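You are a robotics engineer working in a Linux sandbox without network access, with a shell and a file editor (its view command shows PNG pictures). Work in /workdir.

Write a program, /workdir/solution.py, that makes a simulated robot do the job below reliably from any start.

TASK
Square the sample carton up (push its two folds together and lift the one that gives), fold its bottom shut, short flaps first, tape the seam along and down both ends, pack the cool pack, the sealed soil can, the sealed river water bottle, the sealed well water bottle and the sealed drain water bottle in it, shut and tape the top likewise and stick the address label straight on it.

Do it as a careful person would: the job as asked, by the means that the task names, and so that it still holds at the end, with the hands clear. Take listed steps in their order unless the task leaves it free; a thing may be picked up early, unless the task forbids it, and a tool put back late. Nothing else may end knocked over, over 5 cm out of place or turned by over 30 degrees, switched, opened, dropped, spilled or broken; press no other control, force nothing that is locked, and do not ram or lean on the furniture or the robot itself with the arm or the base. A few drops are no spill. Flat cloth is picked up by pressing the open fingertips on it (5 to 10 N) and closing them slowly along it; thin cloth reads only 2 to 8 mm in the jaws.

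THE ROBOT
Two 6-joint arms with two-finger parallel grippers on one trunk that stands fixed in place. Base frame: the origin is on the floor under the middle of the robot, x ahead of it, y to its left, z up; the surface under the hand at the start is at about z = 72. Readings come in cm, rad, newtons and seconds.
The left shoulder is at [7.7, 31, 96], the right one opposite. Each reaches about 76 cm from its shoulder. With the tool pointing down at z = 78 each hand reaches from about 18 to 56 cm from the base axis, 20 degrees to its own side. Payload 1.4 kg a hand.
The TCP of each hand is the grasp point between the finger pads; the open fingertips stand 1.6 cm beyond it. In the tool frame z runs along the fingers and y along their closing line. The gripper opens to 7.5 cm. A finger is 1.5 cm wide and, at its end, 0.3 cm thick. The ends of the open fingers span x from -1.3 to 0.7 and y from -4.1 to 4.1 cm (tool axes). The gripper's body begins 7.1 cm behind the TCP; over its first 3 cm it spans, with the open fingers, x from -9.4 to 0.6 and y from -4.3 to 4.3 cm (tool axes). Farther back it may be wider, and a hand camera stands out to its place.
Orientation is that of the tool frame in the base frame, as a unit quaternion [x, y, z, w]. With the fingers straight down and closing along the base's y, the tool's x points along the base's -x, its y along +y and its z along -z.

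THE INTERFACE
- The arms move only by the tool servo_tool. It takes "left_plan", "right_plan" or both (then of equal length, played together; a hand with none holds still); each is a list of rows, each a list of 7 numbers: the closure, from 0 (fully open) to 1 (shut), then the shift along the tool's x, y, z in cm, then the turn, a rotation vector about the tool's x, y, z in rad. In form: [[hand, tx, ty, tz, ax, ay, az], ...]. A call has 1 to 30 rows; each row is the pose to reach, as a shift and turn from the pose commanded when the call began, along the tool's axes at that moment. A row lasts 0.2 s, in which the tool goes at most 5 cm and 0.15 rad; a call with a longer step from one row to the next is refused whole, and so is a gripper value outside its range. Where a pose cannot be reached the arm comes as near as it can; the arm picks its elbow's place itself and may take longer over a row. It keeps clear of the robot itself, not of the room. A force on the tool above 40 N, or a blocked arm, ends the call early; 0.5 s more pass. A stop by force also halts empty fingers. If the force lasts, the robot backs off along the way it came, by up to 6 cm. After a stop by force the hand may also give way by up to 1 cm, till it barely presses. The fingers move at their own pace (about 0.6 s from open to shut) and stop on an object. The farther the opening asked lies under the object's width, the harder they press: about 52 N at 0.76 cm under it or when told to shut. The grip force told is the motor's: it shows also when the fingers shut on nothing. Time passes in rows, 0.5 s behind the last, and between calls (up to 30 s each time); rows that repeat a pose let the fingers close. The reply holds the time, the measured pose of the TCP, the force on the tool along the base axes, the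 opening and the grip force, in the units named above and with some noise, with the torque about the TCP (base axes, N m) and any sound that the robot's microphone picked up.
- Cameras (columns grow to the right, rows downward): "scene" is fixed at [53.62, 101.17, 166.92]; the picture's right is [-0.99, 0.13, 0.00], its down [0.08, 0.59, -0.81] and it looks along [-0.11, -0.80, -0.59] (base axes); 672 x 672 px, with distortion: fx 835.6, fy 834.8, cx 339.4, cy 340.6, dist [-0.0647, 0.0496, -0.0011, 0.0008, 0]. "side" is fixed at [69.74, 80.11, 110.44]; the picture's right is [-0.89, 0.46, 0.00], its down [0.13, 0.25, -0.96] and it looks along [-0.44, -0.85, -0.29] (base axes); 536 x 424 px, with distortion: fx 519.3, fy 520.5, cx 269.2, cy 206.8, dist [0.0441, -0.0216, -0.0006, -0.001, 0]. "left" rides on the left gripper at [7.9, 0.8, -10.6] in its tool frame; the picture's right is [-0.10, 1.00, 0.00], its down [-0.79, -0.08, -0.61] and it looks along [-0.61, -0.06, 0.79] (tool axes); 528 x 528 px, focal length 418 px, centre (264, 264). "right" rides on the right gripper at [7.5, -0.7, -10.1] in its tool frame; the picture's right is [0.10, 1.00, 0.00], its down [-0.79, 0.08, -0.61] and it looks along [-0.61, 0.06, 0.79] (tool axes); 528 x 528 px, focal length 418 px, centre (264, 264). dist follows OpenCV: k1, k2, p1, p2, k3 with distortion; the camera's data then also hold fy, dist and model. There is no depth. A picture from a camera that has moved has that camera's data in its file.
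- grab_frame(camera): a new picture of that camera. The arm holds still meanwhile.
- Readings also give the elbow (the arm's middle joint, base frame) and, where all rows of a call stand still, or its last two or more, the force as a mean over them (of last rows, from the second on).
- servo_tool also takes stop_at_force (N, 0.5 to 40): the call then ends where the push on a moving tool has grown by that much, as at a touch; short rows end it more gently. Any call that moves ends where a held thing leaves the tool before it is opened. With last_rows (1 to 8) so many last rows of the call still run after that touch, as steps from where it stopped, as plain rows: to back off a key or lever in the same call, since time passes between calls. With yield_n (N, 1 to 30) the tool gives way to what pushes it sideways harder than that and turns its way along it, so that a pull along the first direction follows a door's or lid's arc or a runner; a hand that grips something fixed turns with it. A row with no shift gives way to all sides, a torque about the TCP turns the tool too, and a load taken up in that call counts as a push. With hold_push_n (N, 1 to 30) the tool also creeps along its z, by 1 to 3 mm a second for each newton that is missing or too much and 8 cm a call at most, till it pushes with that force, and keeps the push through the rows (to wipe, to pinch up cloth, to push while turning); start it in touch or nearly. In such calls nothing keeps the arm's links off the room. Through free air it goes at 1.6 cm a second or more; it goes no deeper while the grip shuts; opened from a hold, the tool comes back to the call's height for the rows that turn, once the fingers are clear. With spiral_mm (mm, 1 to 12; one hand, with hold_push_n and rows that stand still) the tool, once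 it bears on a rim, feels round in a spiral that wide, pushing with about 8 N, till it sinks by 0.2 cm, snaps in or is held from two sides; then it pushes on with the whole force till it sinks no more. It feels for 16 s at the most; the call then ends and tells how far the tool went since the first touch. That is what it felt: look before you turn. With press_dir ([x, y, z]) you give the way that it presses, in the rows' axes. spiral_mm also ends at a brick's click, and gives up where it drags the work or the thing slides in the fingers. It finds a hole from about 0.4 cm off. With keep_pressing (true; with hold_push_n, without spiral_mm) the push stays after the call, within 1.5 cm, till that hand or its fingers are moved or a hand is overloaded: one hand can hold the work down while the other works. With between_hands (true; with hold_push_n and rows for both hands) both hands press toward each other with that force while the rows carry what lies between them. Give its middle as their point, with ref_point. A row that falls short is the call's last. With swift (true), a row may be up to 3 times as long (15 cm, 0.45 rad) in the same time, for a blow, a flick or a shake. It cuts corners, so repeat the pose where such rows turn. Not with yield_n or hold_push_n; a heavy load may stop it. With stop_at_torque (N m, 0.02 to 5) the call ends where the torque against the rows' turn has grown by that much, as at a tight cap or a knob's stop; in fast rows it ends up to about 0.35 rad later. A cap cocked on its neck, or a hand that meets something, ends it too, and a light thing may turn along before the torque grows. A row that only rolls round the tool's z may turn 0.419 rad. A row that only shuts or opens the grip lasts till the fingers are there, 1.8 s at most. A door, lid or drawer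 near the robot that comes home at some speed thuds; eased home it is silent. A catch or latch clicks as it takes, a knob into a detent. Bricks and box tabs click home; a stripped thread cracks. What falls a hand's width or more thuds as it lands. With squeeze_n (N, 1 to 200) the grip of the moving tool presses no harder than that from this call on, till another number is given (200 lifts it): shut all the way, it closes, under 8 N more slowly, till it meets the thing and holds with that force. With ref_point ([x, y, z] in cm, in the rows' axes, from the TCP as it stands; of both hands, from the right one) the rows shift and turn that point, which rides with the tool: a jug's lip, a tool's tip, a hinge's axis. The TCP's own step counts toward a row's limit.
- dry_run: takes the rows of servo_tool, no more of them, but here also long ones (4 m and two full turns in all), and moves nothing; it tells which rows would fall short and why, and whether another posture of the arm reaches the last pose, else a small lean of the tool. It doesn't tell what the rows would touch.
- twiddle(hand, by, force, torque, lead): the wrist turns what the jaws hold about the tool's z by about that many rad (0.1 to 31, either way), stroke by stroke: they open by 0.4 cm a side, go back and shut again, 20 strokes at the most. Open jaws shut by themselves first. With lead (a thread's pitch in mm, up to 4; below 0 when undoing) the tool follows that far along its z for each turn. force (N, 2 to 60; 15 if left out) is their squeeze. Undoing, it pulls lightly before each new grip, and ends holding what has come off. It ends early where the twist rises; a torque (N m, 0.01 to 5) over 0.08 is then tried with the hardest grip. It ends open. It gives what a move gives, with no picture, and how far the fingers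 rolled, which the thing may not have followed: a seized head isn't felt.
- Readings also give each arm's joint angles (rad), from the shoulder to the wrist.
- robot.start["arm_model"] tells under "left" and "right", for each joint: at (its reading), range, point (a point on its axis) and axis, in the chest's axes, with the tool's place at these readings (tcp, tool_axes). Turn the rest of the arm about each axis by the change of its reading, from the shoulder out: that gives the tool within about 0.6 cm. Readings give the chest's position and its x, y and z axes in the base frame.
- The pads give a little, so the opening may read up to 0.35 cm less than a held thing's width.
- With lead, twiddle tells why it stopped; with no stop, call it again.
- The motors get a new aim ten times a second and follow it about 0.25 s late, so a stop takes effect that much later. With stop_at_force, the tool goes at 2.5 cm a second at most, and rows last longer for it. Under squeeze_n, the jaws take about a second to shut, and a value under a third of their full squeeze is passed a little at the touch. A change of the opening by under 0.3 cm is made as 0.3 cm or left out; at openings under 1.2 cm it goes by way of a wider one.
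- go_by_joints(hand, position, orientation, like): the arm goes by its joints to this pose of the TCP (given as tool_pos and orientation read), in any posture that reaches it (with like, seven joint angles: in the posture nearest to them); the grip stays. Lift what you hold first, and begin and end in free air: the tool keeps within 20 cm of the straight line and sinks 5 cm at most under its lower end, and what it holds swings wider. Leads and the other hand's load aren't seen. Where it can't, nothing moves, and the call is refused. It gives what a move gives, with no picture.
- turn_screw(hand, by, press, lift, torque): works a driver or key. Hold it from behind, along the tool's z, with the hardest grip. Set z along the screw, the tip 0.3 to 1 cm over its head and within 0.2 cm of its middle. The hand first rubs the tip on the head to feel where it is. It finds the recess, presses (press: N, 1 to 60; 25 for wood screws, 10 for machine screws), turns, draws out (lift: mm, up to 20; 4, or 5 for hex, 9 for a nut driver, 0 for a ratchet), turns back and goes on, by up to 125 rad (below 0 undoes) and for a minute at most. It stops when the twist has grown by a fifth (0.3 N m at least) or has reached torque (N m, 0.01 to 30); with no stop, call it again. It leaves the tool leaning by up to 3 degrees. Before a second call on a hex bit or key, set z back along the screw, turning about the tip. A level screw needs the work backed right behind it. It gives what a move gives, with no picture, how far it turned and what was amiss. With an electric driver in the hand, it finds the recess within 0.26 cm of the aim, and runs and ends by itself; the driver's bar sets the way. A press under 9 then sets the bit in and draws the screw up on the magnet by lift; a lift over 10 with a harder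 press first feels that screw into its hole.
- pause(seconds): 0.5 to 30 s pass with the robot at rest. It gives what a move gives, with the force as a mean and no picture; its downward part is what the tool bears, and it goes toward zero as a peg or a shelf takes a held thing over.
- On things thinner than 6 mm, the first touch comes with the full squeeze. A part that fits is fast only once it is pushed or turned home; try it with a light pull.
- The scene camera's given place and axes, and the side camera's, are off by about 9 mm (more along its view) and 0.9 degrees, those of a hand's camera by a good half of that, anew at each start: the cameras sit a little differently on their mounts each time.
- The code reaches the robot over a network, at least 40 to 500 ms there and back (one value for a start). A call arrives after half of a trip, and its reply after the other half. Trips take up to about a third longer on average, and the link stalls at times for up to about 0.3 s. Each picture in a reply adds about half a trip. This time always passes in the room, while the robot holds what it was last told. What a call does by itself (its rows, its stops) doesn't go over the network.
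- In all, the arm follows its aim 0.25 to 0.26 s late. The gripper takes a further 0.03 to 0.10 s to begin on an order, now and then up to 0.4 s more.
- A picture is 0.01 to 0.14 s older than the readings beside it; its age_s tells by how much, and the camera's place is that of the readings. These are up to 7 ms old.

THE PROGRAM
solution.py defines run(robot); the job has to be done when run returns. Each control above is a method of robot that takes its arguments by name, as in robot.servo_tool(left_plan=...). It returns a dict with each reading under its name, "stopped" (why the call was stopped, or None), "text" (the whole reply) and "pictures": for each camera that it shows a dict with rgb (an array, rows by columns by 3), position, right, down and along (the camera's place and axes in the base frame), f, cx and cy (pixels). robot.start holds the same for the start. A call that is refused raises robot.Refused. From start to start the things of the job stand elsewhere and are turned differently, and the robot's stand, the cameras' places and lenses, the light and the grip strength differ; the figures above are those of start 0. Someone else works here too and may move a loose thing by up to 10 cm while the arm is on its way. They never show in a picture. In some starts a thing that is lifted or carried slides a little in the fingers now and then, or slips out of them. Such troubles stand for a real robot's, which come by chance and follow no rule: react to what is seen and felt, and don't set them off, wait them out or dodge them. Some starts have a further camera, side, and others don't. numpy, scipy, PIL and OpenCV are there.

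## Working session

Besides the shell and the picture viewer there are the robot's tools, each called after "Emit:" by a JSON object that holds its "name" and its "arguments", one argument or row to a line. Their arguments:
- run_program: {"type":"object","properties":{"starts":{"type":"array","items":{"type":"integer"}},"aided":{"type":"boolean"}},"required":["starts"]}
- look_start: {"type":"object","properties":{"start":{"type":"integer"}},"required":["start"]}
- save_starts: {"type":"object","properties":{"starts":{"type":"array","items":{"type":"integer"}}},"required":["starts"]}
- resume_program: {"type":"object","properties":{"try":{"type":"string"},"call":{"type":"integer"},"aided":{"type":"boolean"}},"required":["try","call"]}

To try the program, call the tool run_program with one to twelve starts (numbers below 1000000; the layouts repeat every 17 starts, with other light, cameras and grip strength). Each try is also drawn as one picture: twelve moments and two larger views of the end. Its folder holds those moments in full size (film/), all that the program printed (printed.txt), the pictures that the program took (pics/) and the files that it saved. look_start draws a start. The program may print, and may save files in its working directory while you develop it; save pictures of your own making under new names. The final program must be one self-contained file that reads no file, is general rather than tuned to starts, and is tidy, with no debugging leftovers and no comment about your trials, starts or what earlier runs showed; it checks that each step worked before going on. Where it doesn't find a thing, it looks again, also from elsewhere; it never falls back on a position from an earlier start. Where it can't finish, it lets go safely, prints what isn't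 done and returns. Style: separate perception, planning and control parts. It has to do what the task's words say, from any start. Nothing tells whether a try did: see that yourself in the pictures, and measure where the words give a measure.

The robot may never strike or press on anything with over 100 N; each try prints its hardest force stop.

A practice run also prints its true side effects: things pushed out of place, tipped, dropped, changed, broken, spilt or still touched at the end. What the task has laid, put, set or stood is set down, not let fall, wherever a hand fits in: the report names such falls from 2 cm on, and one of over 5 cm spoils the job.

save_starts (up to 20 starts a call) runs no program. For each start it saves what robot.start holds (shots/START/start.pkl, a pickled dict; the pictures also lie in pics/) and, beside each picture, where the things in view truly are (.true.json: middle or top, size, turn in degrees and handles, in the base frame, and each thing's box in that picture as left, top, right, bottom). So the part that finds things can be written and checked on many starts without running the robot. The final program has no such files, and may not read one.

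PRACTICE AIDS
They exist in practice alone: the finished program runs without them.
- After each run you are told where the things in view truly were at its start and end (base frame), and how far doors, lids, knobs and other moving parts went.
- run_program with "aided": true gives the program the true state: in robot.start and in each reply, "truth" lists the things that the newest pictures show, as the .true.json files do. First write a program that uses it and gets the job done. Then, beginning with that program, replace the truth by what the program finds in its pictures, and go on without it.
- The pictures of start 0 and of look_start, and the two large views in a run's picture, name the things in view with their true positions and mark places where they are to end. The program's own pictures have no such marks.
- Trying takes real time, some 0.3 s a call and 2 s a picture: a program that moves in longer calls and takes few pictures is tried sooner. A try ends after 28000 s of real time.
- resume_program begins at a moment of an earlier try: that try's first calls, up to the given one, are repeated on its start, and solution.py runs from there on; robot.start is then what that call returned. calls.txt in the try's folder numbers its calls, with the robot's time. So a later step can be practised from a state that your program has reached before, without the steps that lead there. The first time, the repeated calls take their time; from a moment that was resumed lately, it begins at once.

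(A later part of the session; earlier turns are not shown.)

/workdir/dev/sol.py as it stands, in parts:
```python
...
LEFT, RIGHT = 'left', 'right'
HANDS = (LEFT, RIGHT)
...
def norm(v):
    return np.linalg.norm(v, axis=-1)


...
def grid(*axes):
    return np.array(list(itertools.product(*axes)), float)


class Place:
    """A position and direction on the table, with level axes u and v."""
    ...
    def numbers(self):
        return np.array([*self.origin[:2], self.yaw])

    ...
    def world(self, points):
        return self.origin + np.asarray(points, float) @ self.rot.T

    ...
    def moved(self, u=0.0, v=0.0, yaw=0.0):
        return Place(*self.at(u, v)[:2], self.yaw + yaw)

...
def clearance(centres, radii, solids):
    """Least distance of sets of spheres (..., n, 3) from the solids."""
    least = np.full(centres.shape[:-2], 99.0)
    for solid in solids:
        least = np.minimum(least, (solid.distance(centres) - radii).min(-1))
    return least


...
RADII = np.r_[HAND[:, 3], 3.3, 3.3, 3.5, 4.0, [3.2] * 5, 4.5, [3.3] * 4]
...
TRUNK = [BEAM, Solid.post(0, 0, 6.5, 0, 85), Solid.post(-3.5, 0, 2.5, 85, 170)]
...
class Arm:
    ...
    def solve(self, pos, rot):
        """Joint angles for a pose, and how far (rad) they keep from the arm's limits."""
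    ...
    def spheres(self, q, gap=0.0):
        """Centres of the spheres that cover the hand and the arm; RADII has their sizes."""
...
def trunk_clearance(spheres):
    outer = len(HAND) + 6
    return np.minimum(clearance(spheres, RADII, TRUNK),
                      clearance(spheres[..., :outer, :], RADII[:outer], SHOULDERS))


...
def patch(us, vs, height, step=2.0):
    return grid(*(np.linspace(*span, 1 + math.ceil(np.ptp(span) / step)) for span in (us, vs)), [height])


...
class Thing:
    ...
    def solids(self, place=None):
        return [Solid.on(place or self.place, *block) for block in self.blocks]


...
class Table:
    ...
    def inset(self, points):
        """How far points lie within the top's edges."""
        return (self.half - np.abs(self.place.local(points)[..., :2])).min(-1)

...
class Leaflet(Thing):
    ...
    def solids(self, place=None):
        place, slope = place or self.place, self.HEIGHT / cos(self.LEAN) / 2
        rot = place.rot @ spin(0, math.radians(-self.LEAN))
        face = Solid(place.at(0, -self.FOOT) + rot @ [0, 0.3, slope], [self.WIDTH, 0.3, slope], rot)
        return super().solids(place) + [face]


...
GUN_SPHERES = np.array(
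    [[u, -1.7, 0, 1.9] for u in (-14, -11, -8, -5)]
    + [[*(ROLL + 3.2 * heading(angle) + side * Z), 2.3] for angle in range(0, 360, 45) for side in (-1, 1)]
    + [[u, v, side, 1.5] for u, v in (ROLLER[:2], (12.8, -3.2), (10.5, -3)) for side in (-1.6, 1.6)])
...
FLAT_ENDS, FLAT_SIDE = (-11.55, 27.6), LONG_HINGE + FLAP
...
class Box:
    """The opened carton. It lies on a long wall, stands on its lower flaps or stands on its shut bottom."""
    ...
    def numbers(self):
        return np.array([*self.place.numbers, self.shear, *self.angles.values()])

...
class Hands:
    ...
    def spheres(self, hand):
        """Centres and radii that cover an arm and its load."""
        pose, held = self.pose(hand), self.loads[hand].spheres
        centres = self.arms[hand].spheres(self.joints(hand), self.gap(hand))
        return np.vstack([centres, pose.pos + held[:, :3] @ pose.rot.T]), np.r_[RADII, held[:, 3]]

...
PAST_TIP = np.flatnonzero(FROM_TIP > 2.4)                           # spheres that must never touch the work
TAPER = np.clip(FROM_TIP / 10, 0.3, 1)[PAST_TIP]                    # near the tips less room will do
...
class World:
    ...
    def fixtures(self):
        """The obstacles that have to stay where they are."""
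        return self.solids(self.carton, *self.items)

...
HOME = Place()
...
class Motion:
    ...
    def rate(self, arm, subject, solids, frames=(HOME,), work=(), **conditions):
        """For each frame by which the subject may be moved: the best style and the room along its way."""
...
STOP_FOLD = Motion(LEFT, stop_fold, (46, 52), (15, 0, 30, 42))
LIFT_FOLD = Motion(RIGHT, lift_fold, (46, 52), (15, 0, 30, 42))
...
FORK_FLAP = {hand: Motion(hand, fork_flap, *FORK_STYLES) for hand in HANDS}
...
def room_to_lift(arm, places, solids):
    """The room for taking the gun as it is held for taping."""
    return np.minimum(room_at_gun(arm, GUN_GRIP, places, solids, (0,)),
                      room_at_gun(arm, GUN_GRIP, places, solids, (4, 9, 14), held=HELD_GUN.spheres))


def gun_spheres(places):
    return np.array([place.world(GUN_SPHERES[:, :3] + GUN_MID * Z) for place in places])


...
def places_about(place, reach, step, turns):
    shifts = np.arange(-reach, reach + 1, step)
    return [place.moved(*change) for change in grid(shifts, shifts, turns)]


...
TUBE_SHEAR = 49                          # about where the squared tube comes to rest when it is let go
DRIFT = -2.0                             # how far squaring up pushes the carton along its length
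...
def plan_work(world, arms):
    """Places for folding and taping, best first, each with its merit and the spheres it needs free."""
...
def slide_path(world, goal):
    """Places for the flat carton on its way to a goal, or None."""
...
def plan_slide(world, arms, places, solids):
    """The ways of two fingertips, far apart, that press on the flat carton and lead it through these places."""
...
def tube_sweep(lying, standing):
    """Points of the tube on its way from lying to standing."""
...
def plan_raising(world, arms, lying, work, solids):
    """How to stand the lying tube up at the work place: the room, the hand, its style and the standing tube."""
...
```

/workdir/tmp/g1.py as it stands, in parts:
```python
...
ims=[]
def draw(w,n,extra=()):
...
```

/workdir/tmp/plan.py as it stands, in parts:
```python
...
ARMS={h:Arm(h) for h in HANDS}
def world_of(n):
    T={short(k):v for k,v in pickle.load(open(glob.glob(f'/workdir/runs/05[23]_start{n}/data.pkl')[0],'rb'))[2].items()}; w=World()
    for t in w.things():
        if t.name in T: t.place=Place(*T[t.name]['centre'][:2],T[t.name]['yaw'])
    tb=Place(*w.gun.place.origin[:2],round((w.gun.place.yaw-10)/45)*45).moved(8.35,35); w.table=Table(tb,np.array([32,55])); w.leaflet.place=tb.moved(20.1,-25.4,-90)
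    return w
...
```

```bash
cd /workdir; cat src/b_things.py | sed -n 1,249p
```

```text
# =====================================================================================================
# Models of the things
# =====================================================================================================

# Classes of pixels. HIDDEN is whatever the robot covers or the picture doesn't hold.
PLAIN, TABLE, CARD, RED, GREEN, BLUE, AZURE, DARK, PALE, HIDDEN = range(10)
SEEN, DULL = frozenset(range(HIDDEN)), frozenset((PLAIN, DARK))
CORNERS = grid(*[(-1, 1)] * 3)


def cuboid(us, vs, heights):
    return grid(us, vs, heights)


def drum(u, v, radius, heights):
    rim = radius * heading(np.arange(0, 360, 22.5)) + [u, v, 0]
    return np.vstack([rim + height * Z for height in heights])


def patch(us, vs, height, step=2.0):
    return grid(*(np.linspace(*span, 1 + math.ceil(np.ptp(span) / step)) for span in (us, vs)), [height])


def ring(u, v, radii, height):
    return np.vstack([radius * heading(np.arange(0, 360, 45) + 22.5 * i) + [u, v, height]
                      for i, radius in enumerate(radii)])


def border(us, vs, height, step=3.0):
    return np.vstack([patch(us, (v, v), height, step) for v in vs] + [patch((u, u), vs, height, step) for u in us])


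class Thing:
    """A rigid thing on the table.

    pattern: groups of (points, the classes seen there), by which it is searched for.
    outlines: (convex pieces, their classes, the classes beside them), by which it is measured.
    blocks: (u range, v range, heights, rounding) that it fills.
    period: the turn that brings it onto itself; 0 if it is round.
    """

    def __init__(self, name, pattern, outlines, blocks, period):
        self.name, self.pattern, self.outlines, self.blocks, self.period = name, pattern, outlines, blocks, period
        self.radius = max(math.hypot(np.abs(us).max(), np.abs(vs).max()) + extra for us, vs, _, extra in blocks)
        self.place = None

    def solids(self, place=None):
        return [Solid.on(place or self.place, *block) for block in self.blocks]


class Item(Thing):
    """A thing to pack; the fingertips take it `grip_height` over its foot, where it is `width` wide."""

    def __init__(self, name, pattern, outlines, block, period, width, grip_height, weight):
        super().__init__(name, pattern, outlines, [block], period)
        self.width, self.grip_height, self.weight = width, grip_height, weight
        self.height, self.reach = block[2][1], max(0, block[0][1] - width / 2)


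def make_bottle(name, colour):
    pattern = [(ring(0, 0, (0.5, 1.0), 7.2), {colour}), (ring(0, 0, (2.9, 3.4), 7.2), SEEN - {colour})]
    outlines = [([drum(0, 0, 1.53, (6.15, 7.6))], {colour}, SEEN - {colour, DARK})]
    return Item(name, pattern, outlines, ((0, 0), (0, 0), (0, 7.6), 1.95), 0, 3.0, 6.1, 0.8)


def make_can():
    pattern = [(ring(0, 0, (0.8, 1.5, 2.1), 3.2), {PALE}), (ring(0, 0, (4.0, 4.6), 3.2), {TABLE})]
    outlines = [([drum(0, 0, 2.7, (0, 3.2))], SEEN - {TABLE}, {TABLE})]
    return Item('soil can', pattern, outlines, ((0, 0), (0, 0), (0, 3.2), 2.7), 0, 5.4, 1.0, 1.0)


def make_cool_pack():
    pattern = [(patch((-4, 4), (-1.9, 1.9), 2.4, 1.3), {AZURE}),
               (border((-6.2, 6.2), (-3.9, 3.9), 2.0), SEEN - {AZURE})]
    outlines = [([cuboid((-4.7, 4.7), (-2.3, 2.3), (0, 2.4)), cuboid((-4.9, 4.9), (-2.6, 2.6), (0.5, 1.9))],
                 {AZURE}, {TABLE})]
    return Item('cool pack', pattern, outlines, ((-5.8, 5.8), (-2.6, 2.6), (0, 2.4), 0), 180, 5.2, 0.5, 1.3)


class Table:
    """The table top. A wall stands behind it, and other furniture may stand at its sides."""

    def __init__(self, place, half):
        self.place, self.half = place, half

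    def inset(self, points):
        """How far points lie within the top's edges."""
        return (self.half - np.abs(self.place.local(points)[..., :2])).min(-1)

    def surroundings(self):
        depth, width = self.half
        return [Solid.on(self.place, (depth + 3, depth + 60), (-200, 200), (-70, 150))] + [
            Solid.on(self.place, (8 - depth, depth + 3), (side * (width + 9), side * (width + 90)), (-70, 14))
            for side in (-1, 1)]


class Leaflet(Thing):
    """The instruction card; it faces along -v and leans back."""

    WIDTH, FOOT, HEIGHT, LEAN = 21.0, 9.65, 26.5, 30

    def __init__(self):
        def face(us, height):
            v = height * sin(self.LEAN) / cos(self.LEAN) - self.FOOT
            return patch(us, (v, v), height, 4.0)

        across = -self.WIDTH, self.WIDTH
        pattern = [(face((-19, 19), height), {PALE, CARD, PLAIN}) for height in (2.0, 10.0, 20.0)] + [
            (patch((-19, 19), (-11.5, -11.5), 0.0, 4.0), {TABLE}),
            (np.vstack([patch((u, u), (-10, 2), 0.0, 3.0) for u in (-23, 23)]), {TABLE})]
        pieces = [np.vstack([face(across, height)[[0, -1]] for height in (0, self.HEIGHT)]),
                  cuboid(across, (-self.FOOT, self.FOOT), (0.2,))]
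        super().__init__('leaflet', pattern, [(pieces, {PALE, PLAIN}, {TABLE})],
                         [(across, (-self.FOOT, self.FOOT), (0, 0.4), 0), (across, (2, 7), (0, 19), 0)], 360)

    def solids(self, place=None):
        place, slope = place or self.place, self.HEIGHT / cos(self.LEAN) / 2
        rot = place.rot @ spin(0, math.radians(-self.LEAN))
        face = Solid(place.at(0, -self.FOOT) + rot @ [0, 0.3, slope], [self.WIDTH, 0.3, slope], rot)
        return super().solids(place) + [face]


LABEL_HEIGHT, LABEL_LENGTH = 7.5, 11.4


def make_feeder():
    """The feeder, placed by its label: the label's free end points along -v."""
    pattern = [(patch((-3, 3), (-5, 3), LABEL_HEIGHT), {PALE}),
               (patch((-3, 3), (4.7, 4.7), LABEL_HEIGHT), {BLUE, AZURE}),
               (np.vstack([patch((u, u), (0, 7), LABEL_HEIGHT) for u in (-4.9, 4.9)]), DULL),
               (patch((-3, 3), (7.2, 7.2), LABEL_HEIGHT), DULL)]
    outlines = [([cuboid((-3.8, 3.8), (-5.7, 5.7), (LABEL_HEIGHT,))], {PALE, BLUE, AZURE}, DULL | {TABLE})]
    return Thing('address label', pattern, outlines, [((-6, 6), (-3.3, 8.5), (0, 7.5), 0)], 360)


GUN_MID = 2.9                                                       # height of the lying gun's middle plane
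ROLLER, ROLL = np.array([14.15, -5.05, 0.0]), np.array([3.3, 0.9, 0.0])
ROLLER_RADIUS = 1.2
GUN_SPHERES = np.array(
    [[u, -1.7, 0, 1.9] for u in (-14, -11, -8, -5)]
    + [[*(ROLL + 3.2 * heading(angle) + side * Z), 2.3] for angle in range(0, 360, 45) for side in (-1, 1)]
    + [[u, v, side, 1.5] for u, v in (ROLLER[:2], (12.8, -3.2), (10.5, -3)) for side in (-1.6, 1.6)])


def make_gun():
    """The tape gun on its side; u runs from the handle to the head."""
    pattern = [(ring(*ROLL[:2], (1.5, 3.0), 5.3), {RED}), (ring(*ROLL[:2], (4.5, 4.7), 5.3), {CARD}),
               (patch((-14, -4.5), (-1.7, -1.7), 4.2, 1.0), {RED}), (ring(*ROLLER[:2], (0.5,), 5.0), DULL),
               (np.vstack([ring(*ROLLER[:2], (2.6,), 4.0)[[0, 6, 7]], ring(*ROLL[:2], (7.0,), 4.0)[1:4]]), {TABLE})]
    outlines = [([drum(*ROLL[:2], 3.75, (5.3,))], {RED}, {CARD}),
                ([cuboid((-15.2, -3.5), (-2.7, -0.7), (1.5, 4.3))], {RED}, {TABLE}),
                ([drum(*ROLL[:2], 5.35, (0.5, 5.3))], {CARD}, {TABLE}),
                ([drum(*ROLLER[:2], ROLLER_RADIUS, (0.4, 5.4))], DULL, {TABLE})]
    blocks = [((-15.4, -2), (-2.8, -0.6), (0, 4.5), 0), ((3.3, 3.3), (0.9, 0.9), (0, 5.8), 5.35),
              ((8, 15.4), (-6.3, -1.5), (0, 5.6), 0)]
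    return Thing('tape gun', pattern, outlines, blocks, 360)


HALF_LENGTH, HALF_WIDTH, BOARD = 11.7, 8.18, 0.36                   # of the walls' middle planes
FLAP, LONG_HINGE, SHORT_HINGE = 8.05, 5.07, 4.7                     # hinges: from the walls' middle
FLAT_ENDS, FLAT_SIDE = (-11.55, 27.6), LONG_HINGE + FLAP


def make_flat_carton():
    """The flat carton, placed by its lower long wall: folds at u = FLAT_ENDS, bottom flaps along -v."""
    inner = (FLAT_ENDS[0] + 1.5, FLAT_ENDS[1] - 1.5), (1.5 - FLAT_SIDE, FLAT_SIDE - 1.5)
    outer = (FLAT_ENDS[0] - 1.5, FLAT_ENDS[1] + 1.5), (-1.5 - FLAT_SIDE, FLAT_SIDE + 1.5)
    pattern = [(border(*inner, 1.0, 4.0), {CARD}), (border(*outer, 0.5, 4.0), SEEN - {CARD})]
    pieces = [cuboid(FLAT_ENDS, (-LONG_HINGE, LONG_HINGE), (0, 0.7)),
              cuboid((-11.3, 11.3), (-FLAT_SIDE, FLAT_SIDE), (0, 0.36)),
              cuboid((4.7, 27.3), (-FLAT_SIDE, FLAT_SIDE), (0.9, 1.25)),
              cuboid((-11.3, 27.3), (-12.75, 12.75), (0.4, 0.8))]
    blocks = [(FLAT_ENDS, (-FLAT_SIDE, FLAT_SIDE), (0, 1.3), 0)]
    return Thing('carton', pattern, [(pieces, {CARD}, {TABLE, PLAIN, PALE})], blocks, 360)


RIGHT_END, FAR_SIDE, LEFT_END, NEAR_SIDE = SIDES = (0, 90, 180, 270)        # the walls, by the way they face


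def panel(middle, along, normal, rise, low, high):
    """A sheet of board that reaches `along` to both sides and from low to high in the direction `rise`."""
    return Solid(middle + (low + high) / 2 * rise, [norm(along), BOARD / 2, (high - low) / 2],
                 np.array([unit(along), normal, rise]).T)


class Box:
    """The opened carton. It lies on a long wall, stands on its lower flaps or stands on its shut bottom."""

    name = 'carton'

    def __init__(self, place, shear, lying=False, on_flaps=True):
        self.place, self.shear, self.lying, self.on_flaps = place, shear, lying, on_flaps
        self.angles = dict.fromkeys(SIDES, 0.0)                     # of the upper flaps; 90 is shut

    @property
    def middle(self):
        """The height of the walls' middle."""
        return FLAT_SIDE if self.on_flaps else LONG_HINGE + BOARD / 2

    @property
    def top(self):
        """The height of the upper face when it is shut."""
        return self.middle + LONG_HINGE + BOARD / 2

    @property
    def numbers(self):
        return np.array([*self.place.numbers, self.shear, *self.angles.values()])

    def like(self, numbers):
        box = Box(Place(*numbers[:3]), numbers[3], self.lying, self.on_flaps)
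        box.angles = dict(zip(SIDES, numbers[4:]))
        return box

    def at(self, place=None, shear=None, angles=None):
        return self.like([*(place or self.place).numbers, shear or self.shear, *(angles or self.angles.values())])

    def upright(self):
        return Box(self.place, self.shear, on_flaps=False)

    def panels(self):
        """The walls, with the lower flaps, and the upper flaps."""
        a, b, panels = HALF_LENGTH * X, HALF_WIDTH * heading(self.shear), []
        for side, middle, along in zip(SIDES, (a, b, -a, -b), (b, -a, -b, a)):
            hinge, out, angle = LONG_HINGE if side % 180 else SHORT_HINGE, np.cross(unit(along), Z), self.angles[side]
            panels += [panel(middle, along, out, Z, -hinge - (FLAP if self.on_flaps else BOARD / 2), hinge),
                       panel(middle + hinge * Z, along - 0.35 * unit(along), cos(angle) * out + sin(angle) * Z,
                             cos(angle) * Z - sin(angle) * out, 0, FLAP)]
        if not self.on_flaps:
            panels.append(panel(-LONG_HINGE * Z, a, Z, Y, -HALF_WIDTH, HALF_WIDTH))
        rot = self.place.rot @ spin(0, math.pi / 2 * self.lying)
        centre = self.place.origin + (rot @ b + BOARD / 2 * Z if self.lying else self.middle * Z)
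        return [Solid(centre + rot @ solid.centre, solid.half, rot @ solid.rot) for solid in panels]

    def pieces(self):
        return [solid.centre + (CORNERS * solid.half) @ solid.rot.T for solid in self.panels()]

    def solids(self):
        corners = self.place.local(np.vstack(self.pieces()))
        return [Solid.on(self.place, *np.c_[corners.min(0), corners.max(0)])]

    def on_flap(self, side, angle, radius, along=0.0, proud=0.0):
        """A point on an upper flap at this angle, and the way that folds the flap further."""
        out = heading(self.place.yaw + side)
        half, hinge = (HALF_WIDTH, LONG_HINGE) if side % 180 else (HALF_LENGTH, SHORT_HINGE)
        push = -cos(angle) * out - sin(angle) * Z
        return (self.place.at(0, 0, self.middle + hinge) + half * out + along * np.cross(Z, out)
                + radius * (cos(angle) * Z - sin(angle) * out) - proud * push), push
```

```bash
cd /workdir/tmp; cat > w2.py <<'EOF'
from plan import *
w=world_of(10); w.gun_home=w.gun.place; arm=ARMS[RIGHT]
print(w.gun.place.numbers, w.table.place.numbers, w.carton.place.numbers, w.leaflet.place.numbers, [i.place.numbers for i in w.items])
places = places_about(w.gun_home, 18, 2, np.arange(-75, 76, 7.5))
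rooms = room_to_lift(arm, places, w.solids(w.gun)); r2=room_to_lift(arm, places, w.fixtures()[:0])
good=[p for p,r in zip(places,rooms) if r>1]; print(len(good),(r2>1).sum())
for p in good[::max(1,len(good)//25)]:
    plate=p.world([[-3, -2, 0], [-3, 2, 0], [12, -4, 0], [4, 4, 0]])
    print((p.numbers-w.gun_home.numbers), 'clear %.1f'%clearance(gun_spheres([p]),GUN_SPHERES[:,3],w.solids(w.gun))[0],'inset',w.table.inset(plate))
print('now',clearance(gun_spheres([w.gun.place]),GUN_SPHERES[:,3],w.solids(w.gun)))
EOF
python3 w2.py; cat g1.py | head -30
```

```text
[ 11.7 -36.6 -35. ] [ 42.4 -17.8 -45. ] [  32.7    1.3 -129. ] [  38.6  -49.9 -135. ] [array([ 57.2,  12.3, 104. ]), array([ 56.,  30., 163.]), array([  67.8,   25.4, -154. ]), array([50.9, 24.3, 56. ]), array([76.7, 12.3, 37. ])]
21 634
[ 11.6  -0.8 -75. ] clear -0.3 inset [29.4 31.  15.1 25.7]
[ 12.8   0.8 -67.5] clear -0.3 inset [28.8 31.8 17.3 26.4]
[ 8.7 -8.5 75. ] clear -0.5 inset [17.  17.3 23.2 24.4]
[ 12.1  -3.6 -75. ] clear -0.3 inset [27.9 28.7 13.5 23.9]
[ 13.3  -2.  -75. ] clear -0.3 inset [29.9 29.  15.4 24.3]
[ 13.3  -2.  -67.5] clear -0.3 inset [29.4 29.5 15.7 24.1]
[ 14.4  -0.3 -67.5] clear -0.3 inset [30.8 29.8 17.7 24.4]
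[ 14.4  -0.3 -60. ] clear -0.3 inset [30.6 30.3 18.2 24.3]
[ 15.6   1.3 -52.5] clear -0.3 inset [30.2 31.1 20.9 24.6]
[ 13.8  -4.8 -75. ] clear -0.9 inset [28.2 26.7 13.8 21.9]
[ 14.9  -3.1 -75. ] clear -0.6 inset [30.2 27.1 15.8 22.3]
[ 16.1  -1.5 -75. ] clear -0.4 inset [31.  27.4 17.7 22.6]
[ 16.1  -1.5 -67.5] clear -0.7 inset [31.3 27.9 18.  22.4]
[ 17.2   0.2 -75. ] clear -0.2 inset [31.4 27.8 19.7 23. ]
[ 18.4   1.8 -75. ] clear 0.1 inset [31.7 28.1 21.7 23.3]
[21.8  6.7 75. ] clear 1.5 inset [28.  31.9 24.7 30.7]
[ 22.3   3.9 -75. ] clear -0.8 inset [30.5 26.8 25.9 22.1]
[22.3  3.9 75. ] clear 0.1 inset [25.6 29.6 22.3 31. ]
[ 23.4   5.6 -75. ] clear -0.5 inset [30.8 27.2 26.3 22.4]
[ 23.4   5.6 -67.5] clear -0.9 inset [31.  27.6 24.6 22.2]
[23.4  5.6 75. ] clear 0.9 inset [26.  30.  22.7 31.4]
now [2.6]
from plan import *
ims=[]
def draw(w,n,extra=()):
    im=np.full((480,480,3),255,np.uint8); P=lambda p:(int(240-(p[1]+15)*3.6),int(400-p[0]*3.6))
    def sol(s,c):
        pts=np.array([P(s.centre+s.rot@(np.array(k)*s.half)) for k in ((1,1,0),(1,-1,0),(-1,-1,0),(-1,1,0))])
        if s.radius: cv2.circle(im,P(s.centre),int(s.radius*3.6),c,1)
        else: cv2.polylines(im,[pts],True,c,1)
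    sol(BEAM,(0,0,0)); sol(Solid.on(w.table.place,(-32,32),(-55,55),(0,0)),(0,160,0))
    for s in SHOULDERS: sol(s,(0,0,0))
    for t in w.things():
        for s in t.solids(): sol(s,(0,0,255) if t is w.gun else (200,100,0))
    for s in extra: sol(s,(255,0,255))
    cv2.putText(im,str(n),(5,25),0,.8,(0,0,0),2); return im
if __name__=='__main__':
  for n in range(17):
    w=world_of(n); ims.append(draw(w,n)[40:,:]); print(n,w.gun.place.numbers)
  ims.append(ims[0]*0); im=np.vstack([np.hstack(ims[i:i+6]) for i in (0,6,12)]); cv2.imwrite('z.png',cv2.resize(im,None,fx=.68,fy=.68,interpolation=cv2.INTER_AREA))
```

Emit:
{"name": "look_start", "arguments": {
  "start": 10
}}

```text
t: 0.0
left_tool_pos: [30.27, 25.64, 101.4]
left_orientation: [0.0, 1.0, 0.004, 0.003]
left_force: [0.5, -0.3, 1.0]
left_moment: [0.01, -0.03, 0.0]
left_finger_gap: 7.5
left_grasp_force: 0.0
left_joint angles: [0.155, 0.068, 0.0, 1.618, 1.449, 1.58, 0.155]
left_elbow: [9.79, 29.39, 122.3]
right_tool_pos: [26.91, -5.06, 96.5]
right_orientation: [-0.003, 1.0, 0.0, 0.004]
right_force: [-0.1, -0.2, 0.5]
right_moment: [-0.03, 0.0, 0.01]
right_finger_gap: 7.5
right_grasp_force: 0.1
right_joint angles: [0.782, 0.316, 0.0, 1.517, 1.304, 1.576, 0.777]
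right_elbow: [13.17, -22.8, 121.1]
chest position: [-0.02, 0.01, 96.01]
chest axes: [[1.0, -0.0002, 0.0], [0.0002, 1.0, 0.0], [0.0, 0.0, 1.0]]
pictures: runs/071_start10/pics/000_scene.png, runs/071_start10/pics/000_right.png, runs/071_start10/pics/000_left.png, runs/071_start10/pics/000_side.png
```

```bash
cd /workdir/tmp; cat > w3.py <<'EOF'
from g1 import *
for n in (10,12,7):
    w=world_of(n); ims.append(draw(w,n))
cv2.imwrite('z.png',np.hstack(ims))
EOF
rm -f z.png; python3 w3.py
```

```text
(no output)
```

View /workdir/tmp/z.png

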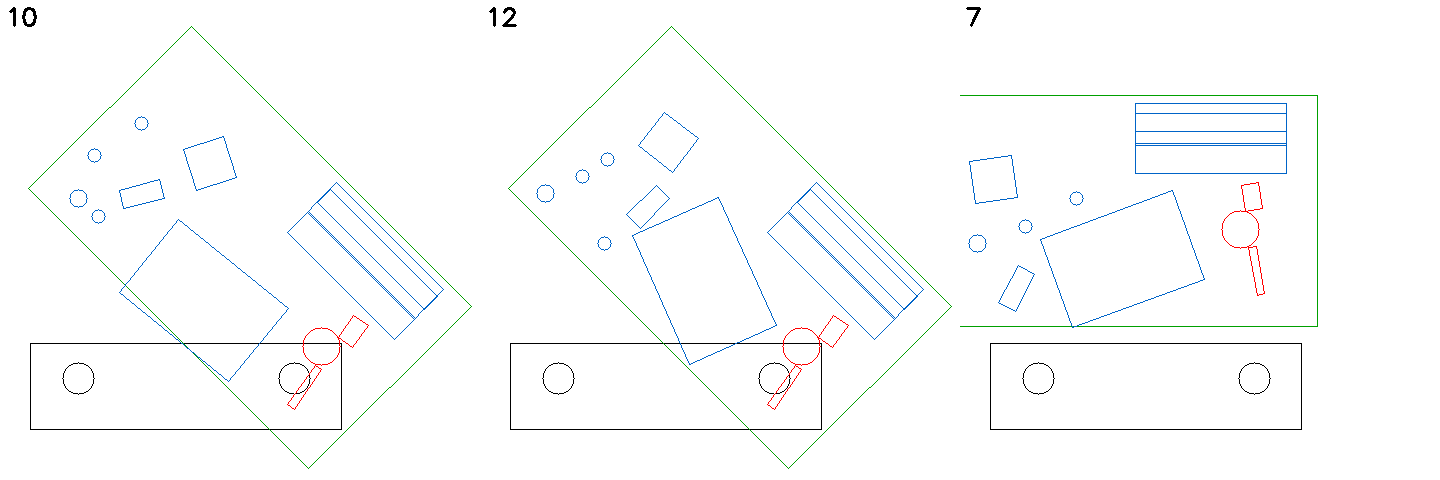

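View /workdir/runs/071_start10/pics/000_scene.png

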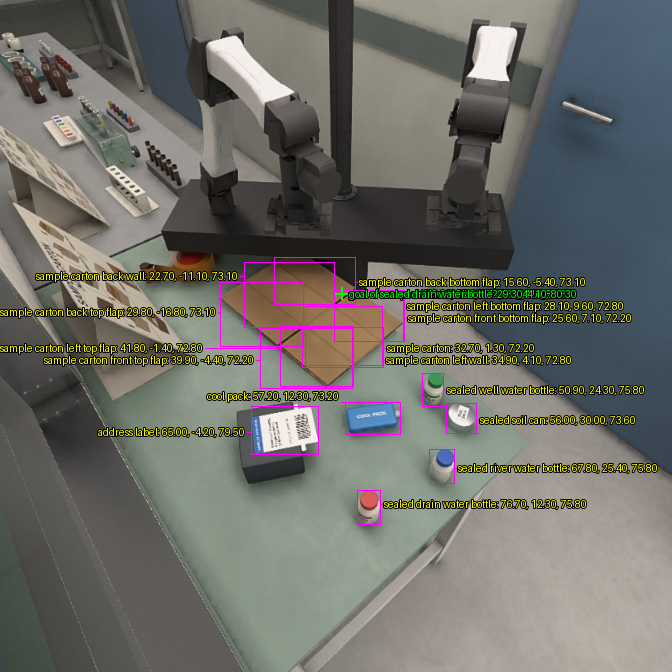

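```bash
cd /workdir/tmp; cat > w3.py <<'EOF'
from g1 import *
arm=ARMS[RIGHT]
for n in (10,12,6):
    w=world_of(n); w.gun_home=w.gun.place; fx=w.solids(w.gun,w.carton,*w.items)
    places=[Place(*p) for p in grid(np.arange(-6,70,2),np.arange(-66,20,2),np.arange(-180,180,10))]
    plate = np.array([place.world([[-3, -2, 0], [-3, 2, 0], [12, -4, 0], [4, 4, 0]]) for place in places])
    ok=(w.table.inset(plate).min(-1)>0)&(clearance(gun_spheres(places),GUN_SPHERES[:,3],fx)>1.2)
    places=[p for p,o in zip(places,ok) if o]
    r=room_to_lift(arm,places,fx); good=[p for p,x in zip(places,r) if x>0.3]; print(n,len(places),len(good))
    im=draw(w,n); P=lambda p:(int(240-(p[1]+15)*3.6),int(400-p[0]*3.6))
    off=np.array([norm(gun_spheres([p])[0]-[42,-13,72]).min() for p in good])
    for k in np.argsort(-off)[:12]: print('  ',good[k].numbers,'%.0f %.1f'%(off[k],room_to_lift(arm,[good[k]],fx)[0]),end='')
    print()
    for p,o in zip(good,off):
        if o>17: cv2.arrowedLine(im,P(p.at(-5,-1.7)),P(p.at(0,-1.7)),(255,0,255),1,tipLength=.3)
    ims.append(im)
cv2.imwrite('z.png',np.hstack(ims))
EOF
rm -f z.png; time python3 w3.py
```

```text
10 18422 2335
   [ 14. -54.  80.] 35 0.4   [  14.  -48. -170.] 34 0.3   [  16.  -50. -150.] 32 0.5   [  16.  -48. -160.] 32 0.8   [  16.  -48. -150.] 30 0.4   [  18.  -48. -150.] 30 1.2   [42. 18.  0.] 29 0.5   [40. 18.  0.] 29 1.3   [38. 18.  0.] 28 2.0   [40. 16.  0.] 27 0.9   [38. 16.  0.] 26 1.7   [36. 16.  0.] 25 1.2
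12 19846 2494
   [ 14. -54.  80.] 35 0.4   [  14.  -48. -170.] 34 0.3   [  16.  -50. -150.] 32 0.5   [  16.  -48. -160.] 32 0.8   [  16.  -48. -150.] 30 0.4   [  18.  -48. -150.] 30 1.2   [42. 18.  0.] 29 0.5   [40. 18.  0.] 29 1.3   [38. 18.  0.] 28 2.0   [40. 16.  0.] 27 0.9   [38. 16.  0.] 26 1.7   [36. 16.  0.] 25 1.2
6 20218 4212
   [ 14. -62. -30.] 52 1.1   [ 12. -60. -40.] 52 0.4   [ 12. -60. -30.] 52 0.8   [ 10. -58. -40.] 52 0.3   [ 10. -58. -30.] 51 0.5   [ 14. -60. -30.] 51 1.8   [ 12. -58. -40.] 51 0.3   [ 12. -58. -30.] 50 1.5   [ 12. -56. 160.] 49 1.6   [ 12. -56. 170.] 47 2.8   [ 14. -56. 170.] 46 1.6   [ 14. -62. 120.] 46 0.4
real	0m11.142s
user	0m10.877s
sys	0m0.448s
```

View /workdir/tmp/z.png

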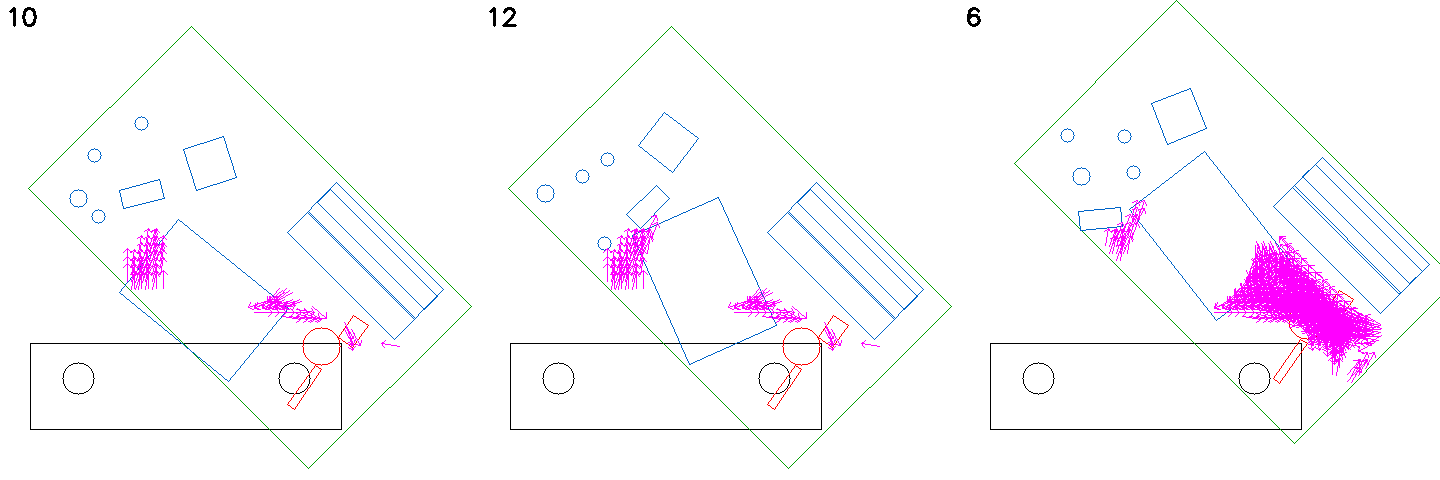

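```bash
cd /workdir/tmp; cat > w4.py <<'EOF'
from g1 import *
import sol
n=int(sys.argv[1]); w=world_of(n); w.gun_home=w.gun.place
P=plan_work(w,ARMS); print([(round(m,1),p.numbers.tolist()) for m,p,z in P[:8]])
fx=w.fixtures(); sheet=patch(FLAT_ENDS, (-FLAT_SIDE, FLAT_SIDE), 0.6, 3.0)
tips = np.array([[FLAT_ENDS[0] - 3, 0, 0], [FLAT_ENDS[1] + 3, 0, 0], [0, FLAT_SIDE, 0]])
places = [w.carton.place] + [Place(*numbers).moved(-8) for numbers in grid(np.arange(28, 54, 1.5), np.arange(-32, 16, 2), np.arange(-135, -44, 6))]
places = [place for place in places if w.table.inset(place.world(tips)).min() > 2 and w.table.inset(place.world(sheet)).min() > -6 and place.world(sheet)[:, 0].min() > 16.7 and clearance(place.world(sheet), 0.0, fx) > 1]
r=[m.rate(ARMS[m.hand],HOME,fx,places)[1] for m in (STOP_FOLD,LIFT_FOLD)]+[np.maximum(*(FORK_FLAP[h].rate(ARMS[h], Box(HOME.moved(DRIFT), TUBE_SHEAR, True), fx, places)[1] for h in HANDS))]
r=np.array(r); k=np.argsort(-r.min(0))[:14]; print(len(places),(r.min(0)>.3).sum())
work=P[0][1]
for i in k:
    p=places[i]; L=Box(p.moved(DRIFT),TUBE_SHEAR,True); ra=plan_raising(w,ARMS,L,work,fx); path=slide_path(w,p)
    print(p.moved(8).numbers,r[:,i],'raise %.1f'%ra[0],ra[1:3],'path',bool(path),path and [bool(plan_slide(w,ARMS,q,fx)) for q in (path[:5],path[4:])],[round(float(clearance(tube_sweep(L, Box(work.moved(yaw=t),L.shear)), 0.0, fx + TRUNK)),1) for t in (0,-15,-30)])
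cv2.imwrite('z.png',draw(w,n,Box(work,90).solids()+w.carton.solids(places[k[0]])))
EOF
rm -f z.png; time python3 w4.py 1
```

```text
[(np.float64(0.6), [42.0, -18.0, -60.0]), (np.float64(0.2), [42.0, -14.0, -60.0]), (np.float64(0.2), [42.0, -16.0, -60.0]), (np.float64(-0.1), [44.0, -18.0, -60.0]), (np.float64(-0.3), [44.0, -16.0, -60.0]), (np.float64(-0.3), [44.0, -18.0, -52.0]), (np.float64(-0.5), [44.0, -16.0, -52.0]), (np.float64(-0.5), [42.0, -20.0, -60.0])]
47 0
[ 40. -16. -57.] [-2.  -1.5  3.9] raise 1.8 ('right', (60, 0, 90)) path True [True, True] [0.8, 0.8, -0.2]
[ 31. -16. -87.] [ 2.3 -2.5 -1.2] raise -1.2 ('right', (60, 25, 90)) path True [True, True] [0.4, 0.4, 0.4]
[ 31. -18. -93.] [ 2.3 -2.2 -3. ] raise -3.0 ('right', (60, 0, -90)) path True [True, True] [-0.2, -0.2, -0.2]
[ 31. -18. -87.] [ 2.3 -3.3 -1.3] raise -1.3 ('right', (60, 25, 90)) path True [True, True] [0.8, 0.8, 0.8]
[ 40. -16. -51.] [-0.2 -3.3  3.1] raise 1.8 ('right', (48, 0, 90)) path True [True, True] [0.8, 0.8, 0.1]
[ 41.5 -18.  -57. ] [-0.5 -3.5  3.2] raise 1.8 ('right', (48, 0, 90)) path True [True, True] [0.8, 0.8, 0.0]
[ 38.5 -14.  -57. ] [-3.5 -0.   3.6] raise 1.8 ('right', (60, 0, 90)) path True [True, True] [0.8, 0.8, -0.1]
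[ 38.5 -16.  -57. ] [-3.5 -1.3  3.6] raise 1.8 ('right', (60, 0, 90)) path True [True, True] [0.8, 0.8, 0.5]
[ 41.5 -16.  -51. ] [-2.5 -3.7  4. ] raise 1.8 ('right', (48, 0, 90)) path True [True, True] [0.8, 0.8, -0.5]
[ 40. -18. -51.] [-0.9 -3.8  3.1] raise 1.8 ('right', (48, 0, 90)) path True [True, True] [0.8, 0.8, 0.7]
[ 40. -20. -51.] [-1.4 -4.3  3.2] raise 1.8 ('right', (60, 0, 90)) path False None [0.8, 0.8, 0.8]
[ 43. -20. -57.] [ 0.9 -4.3  4.3] raise 1.8 ('right', (48, 0, 90)) path False None [0.8, 0.8, 0.8]
[ 41.5 -18.  -51. ] [-2.5 -5.1  4.2] raise 1.8 ('right', (48, 0, 90)) path True [True, True] [0.8, 0.8, 0.0]
[ 40. -16. -45.] [-1.2 -5.9  4.3] raise 1.8 ('right', (48, 0, 90)) path True [True, True] [0.8, 0.8, 0.4]
real	0m6.672s
user	0m6.495s
sys	0m0.352s
```

View /workdir/tmp/z.png

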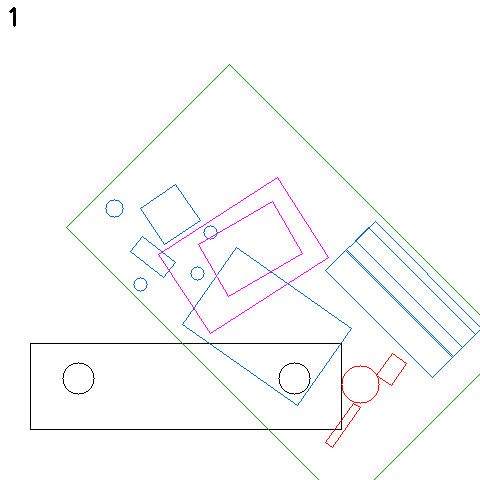

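```bash
cd /workdir/tmp; cat > w5.py <<'EOF'
from plan import *
w=world_of(1); fx=w.fixtures()
for nums in ((40,-16,-57),(36,-16,-72),(33,-17,-84)):
    p=Place(*nums).moved(-8); print(nums,'sheet',clearance(p.world(patch(FLAT_ENDS, (-FLAT_SIDE, FLAT_SIDE), 0.6, 3.0)),0.,fx).round(1))
    for h,fn in ((LEFT,stop_fold),(RIGHT,lift_fold)):
        for dip in (46,52,60):
            out=[]
            for head in (-20,0,15,30,42,55,70):
                way=fn(p,dip,head); pos=np.array([t.pos for t in way]); rot=np.array([t.rot for t in way]); q,lee=ARMS[h].solve(pos,rot); S=ARMS[h].spheres(q,0)
                o,r=S[:,PAST_TIP],RADII[PAST_TIP]
                d={'ik':20*lee.min(),'tr':(trunk_clearance(S)-1.5).min(),'tb':((o[...,2]-r-72)/TAPER).min(),**{f's{i}':clearance(S,RADII,[s]).min() for i,s in enumerate(fx)}}
                k=min(d,key=d.get); out.append(f'{head}:{k}{d[k]:+.1f}')
            print('  ',h,dip,*out)
print([(i,s.centre) for i,s in enumerate(fx)])
EOF
python3 w5.py
```

```text
(40, -16, -57) sheet 1.5
   left 46 -20:tr-0.3 0:tr-2.6 15:tr-3.6 30:tr-4.1 42:tr-4.2 55:tr-3.4 70:ik-5.1
   left 52 -20:tr-0.0 0:tr-2.0 15:tr-2.8 30:tr-3.1 42:tr-3.3 55:tr-2.6 70:ik-4.1
   left 60 -20:tr+0.4 0:tr-1.1 15:tr-1.7 30:tr-1.8 42:tr-1.6 55:tr-1.1 70:ik-2.8
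   right 46 -20:ik-22.1 0:ik-17.0 15:ik-11.3 30:ik-5.9 42:s0-2.4 55:s5-1.2 70:s5-0.8
   right 52 -20:ik-18.1 0:ik-13.5 15:ik-8.2 30:ik-5.0 42:s0-1.5 55:s5-0.7 70:s5+0.3
   right 60 -20:ik-12.7 0:ik-8.9 15:ik-6.0 30:ik-2.3 42:s0-0.0 55:s5+0.6 70:s5+1.8
(36, -16, -72) sheet 1.0
   left 46 -20:tb+1.3 0:tr-0.4 15:tr-2.2 30:tr-3.3 42:tr-3.7 55:tr-3.6 70:tr-2.9
   left 52 -20:tb+1.8 0:tr+0.1 15:tr-1.4 30:tr-2.5 42:tr-2.9 55:tr-2.8 70:tr-2.1
   left 60 -20:tb+2.6 0:tr+0.6 15:tr-0.6 30:tr-1.3 42:tr-1.5 55:tr-1.4 70:tr-0.9
   right 46 -20:ik-12.0 0:ik-4.2 15:s4-2.0 30:s4-4.7 42:s4-5.2 55:s4-5.2 70:s5-2.9
   right 52 -20:ik-7.7 0:s5-1.9 15:s4-1.0 30:s5-3.5 42:s4-3.6 55:s4-3.8 70:s5-3.1
   right 60 -20:ik-2.6 0:s5-1.2 15:s5+0.0 30:s4-1.5 42:s5-2.8 55:s4-2.3 70:s5-2.0
(33, -17, -84) sheet 0.5
   left 46 -20:tb+1.3 0:tb+1.9 15:tr+0.5 30:tr-1.2 42:tr-2.0 55:tr-2.5 70:tr-2.4
   left 52 -20:s6+1.5 0:tb+2.4 15:tr+0.9 30:tr-0.6 42:tr-1.4 55:tr-1.8 70:tr-1.7
   left 60 -20:s6+1.9 0:tr+2.9 15:tr+1.4 30:tr+0.3 42:tr-0.3 55:tr-0.6 70:tr-0.5
   right 46 -20:s4-3.8 0:s4-5.4 15:s4-5.7 30:s4-5.4 42:s5-3.5 55:s5-3.1 70:s5-1.9
   right 52 -20:s4-3.3 0:s4-5.6 15:s4-5.2 30:s4-4.9 42:s5-3.4 55:s5-2.5 70:s5-1.9
   right 60 -20:s5-2.6 0:s4-3.9 15:s4-5.6 30:s4-4.1 42:s5-2.9 55:s5-2.1 70:s5-1.8
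[(0, array([ 76.7, -73.3, 112. ])), (1, array([ -38.3, -106.1,   44. ])), (2, array([109.5,  41.6,  44. ])), (3, array([ 28. , -60.5,  72.2])), (4, array([ 31.2, -63.7,  81.5])), (5, array([ 26.8, -59.3,  85.1])), (6, array([51.5,  4.3, 75.8])), (7, array([ -7. , -43.6,  74.2])), (8, array([  4.3, -48.4,  74.9])), (9, array([  8.4, -57.1,  74.8]))]
```

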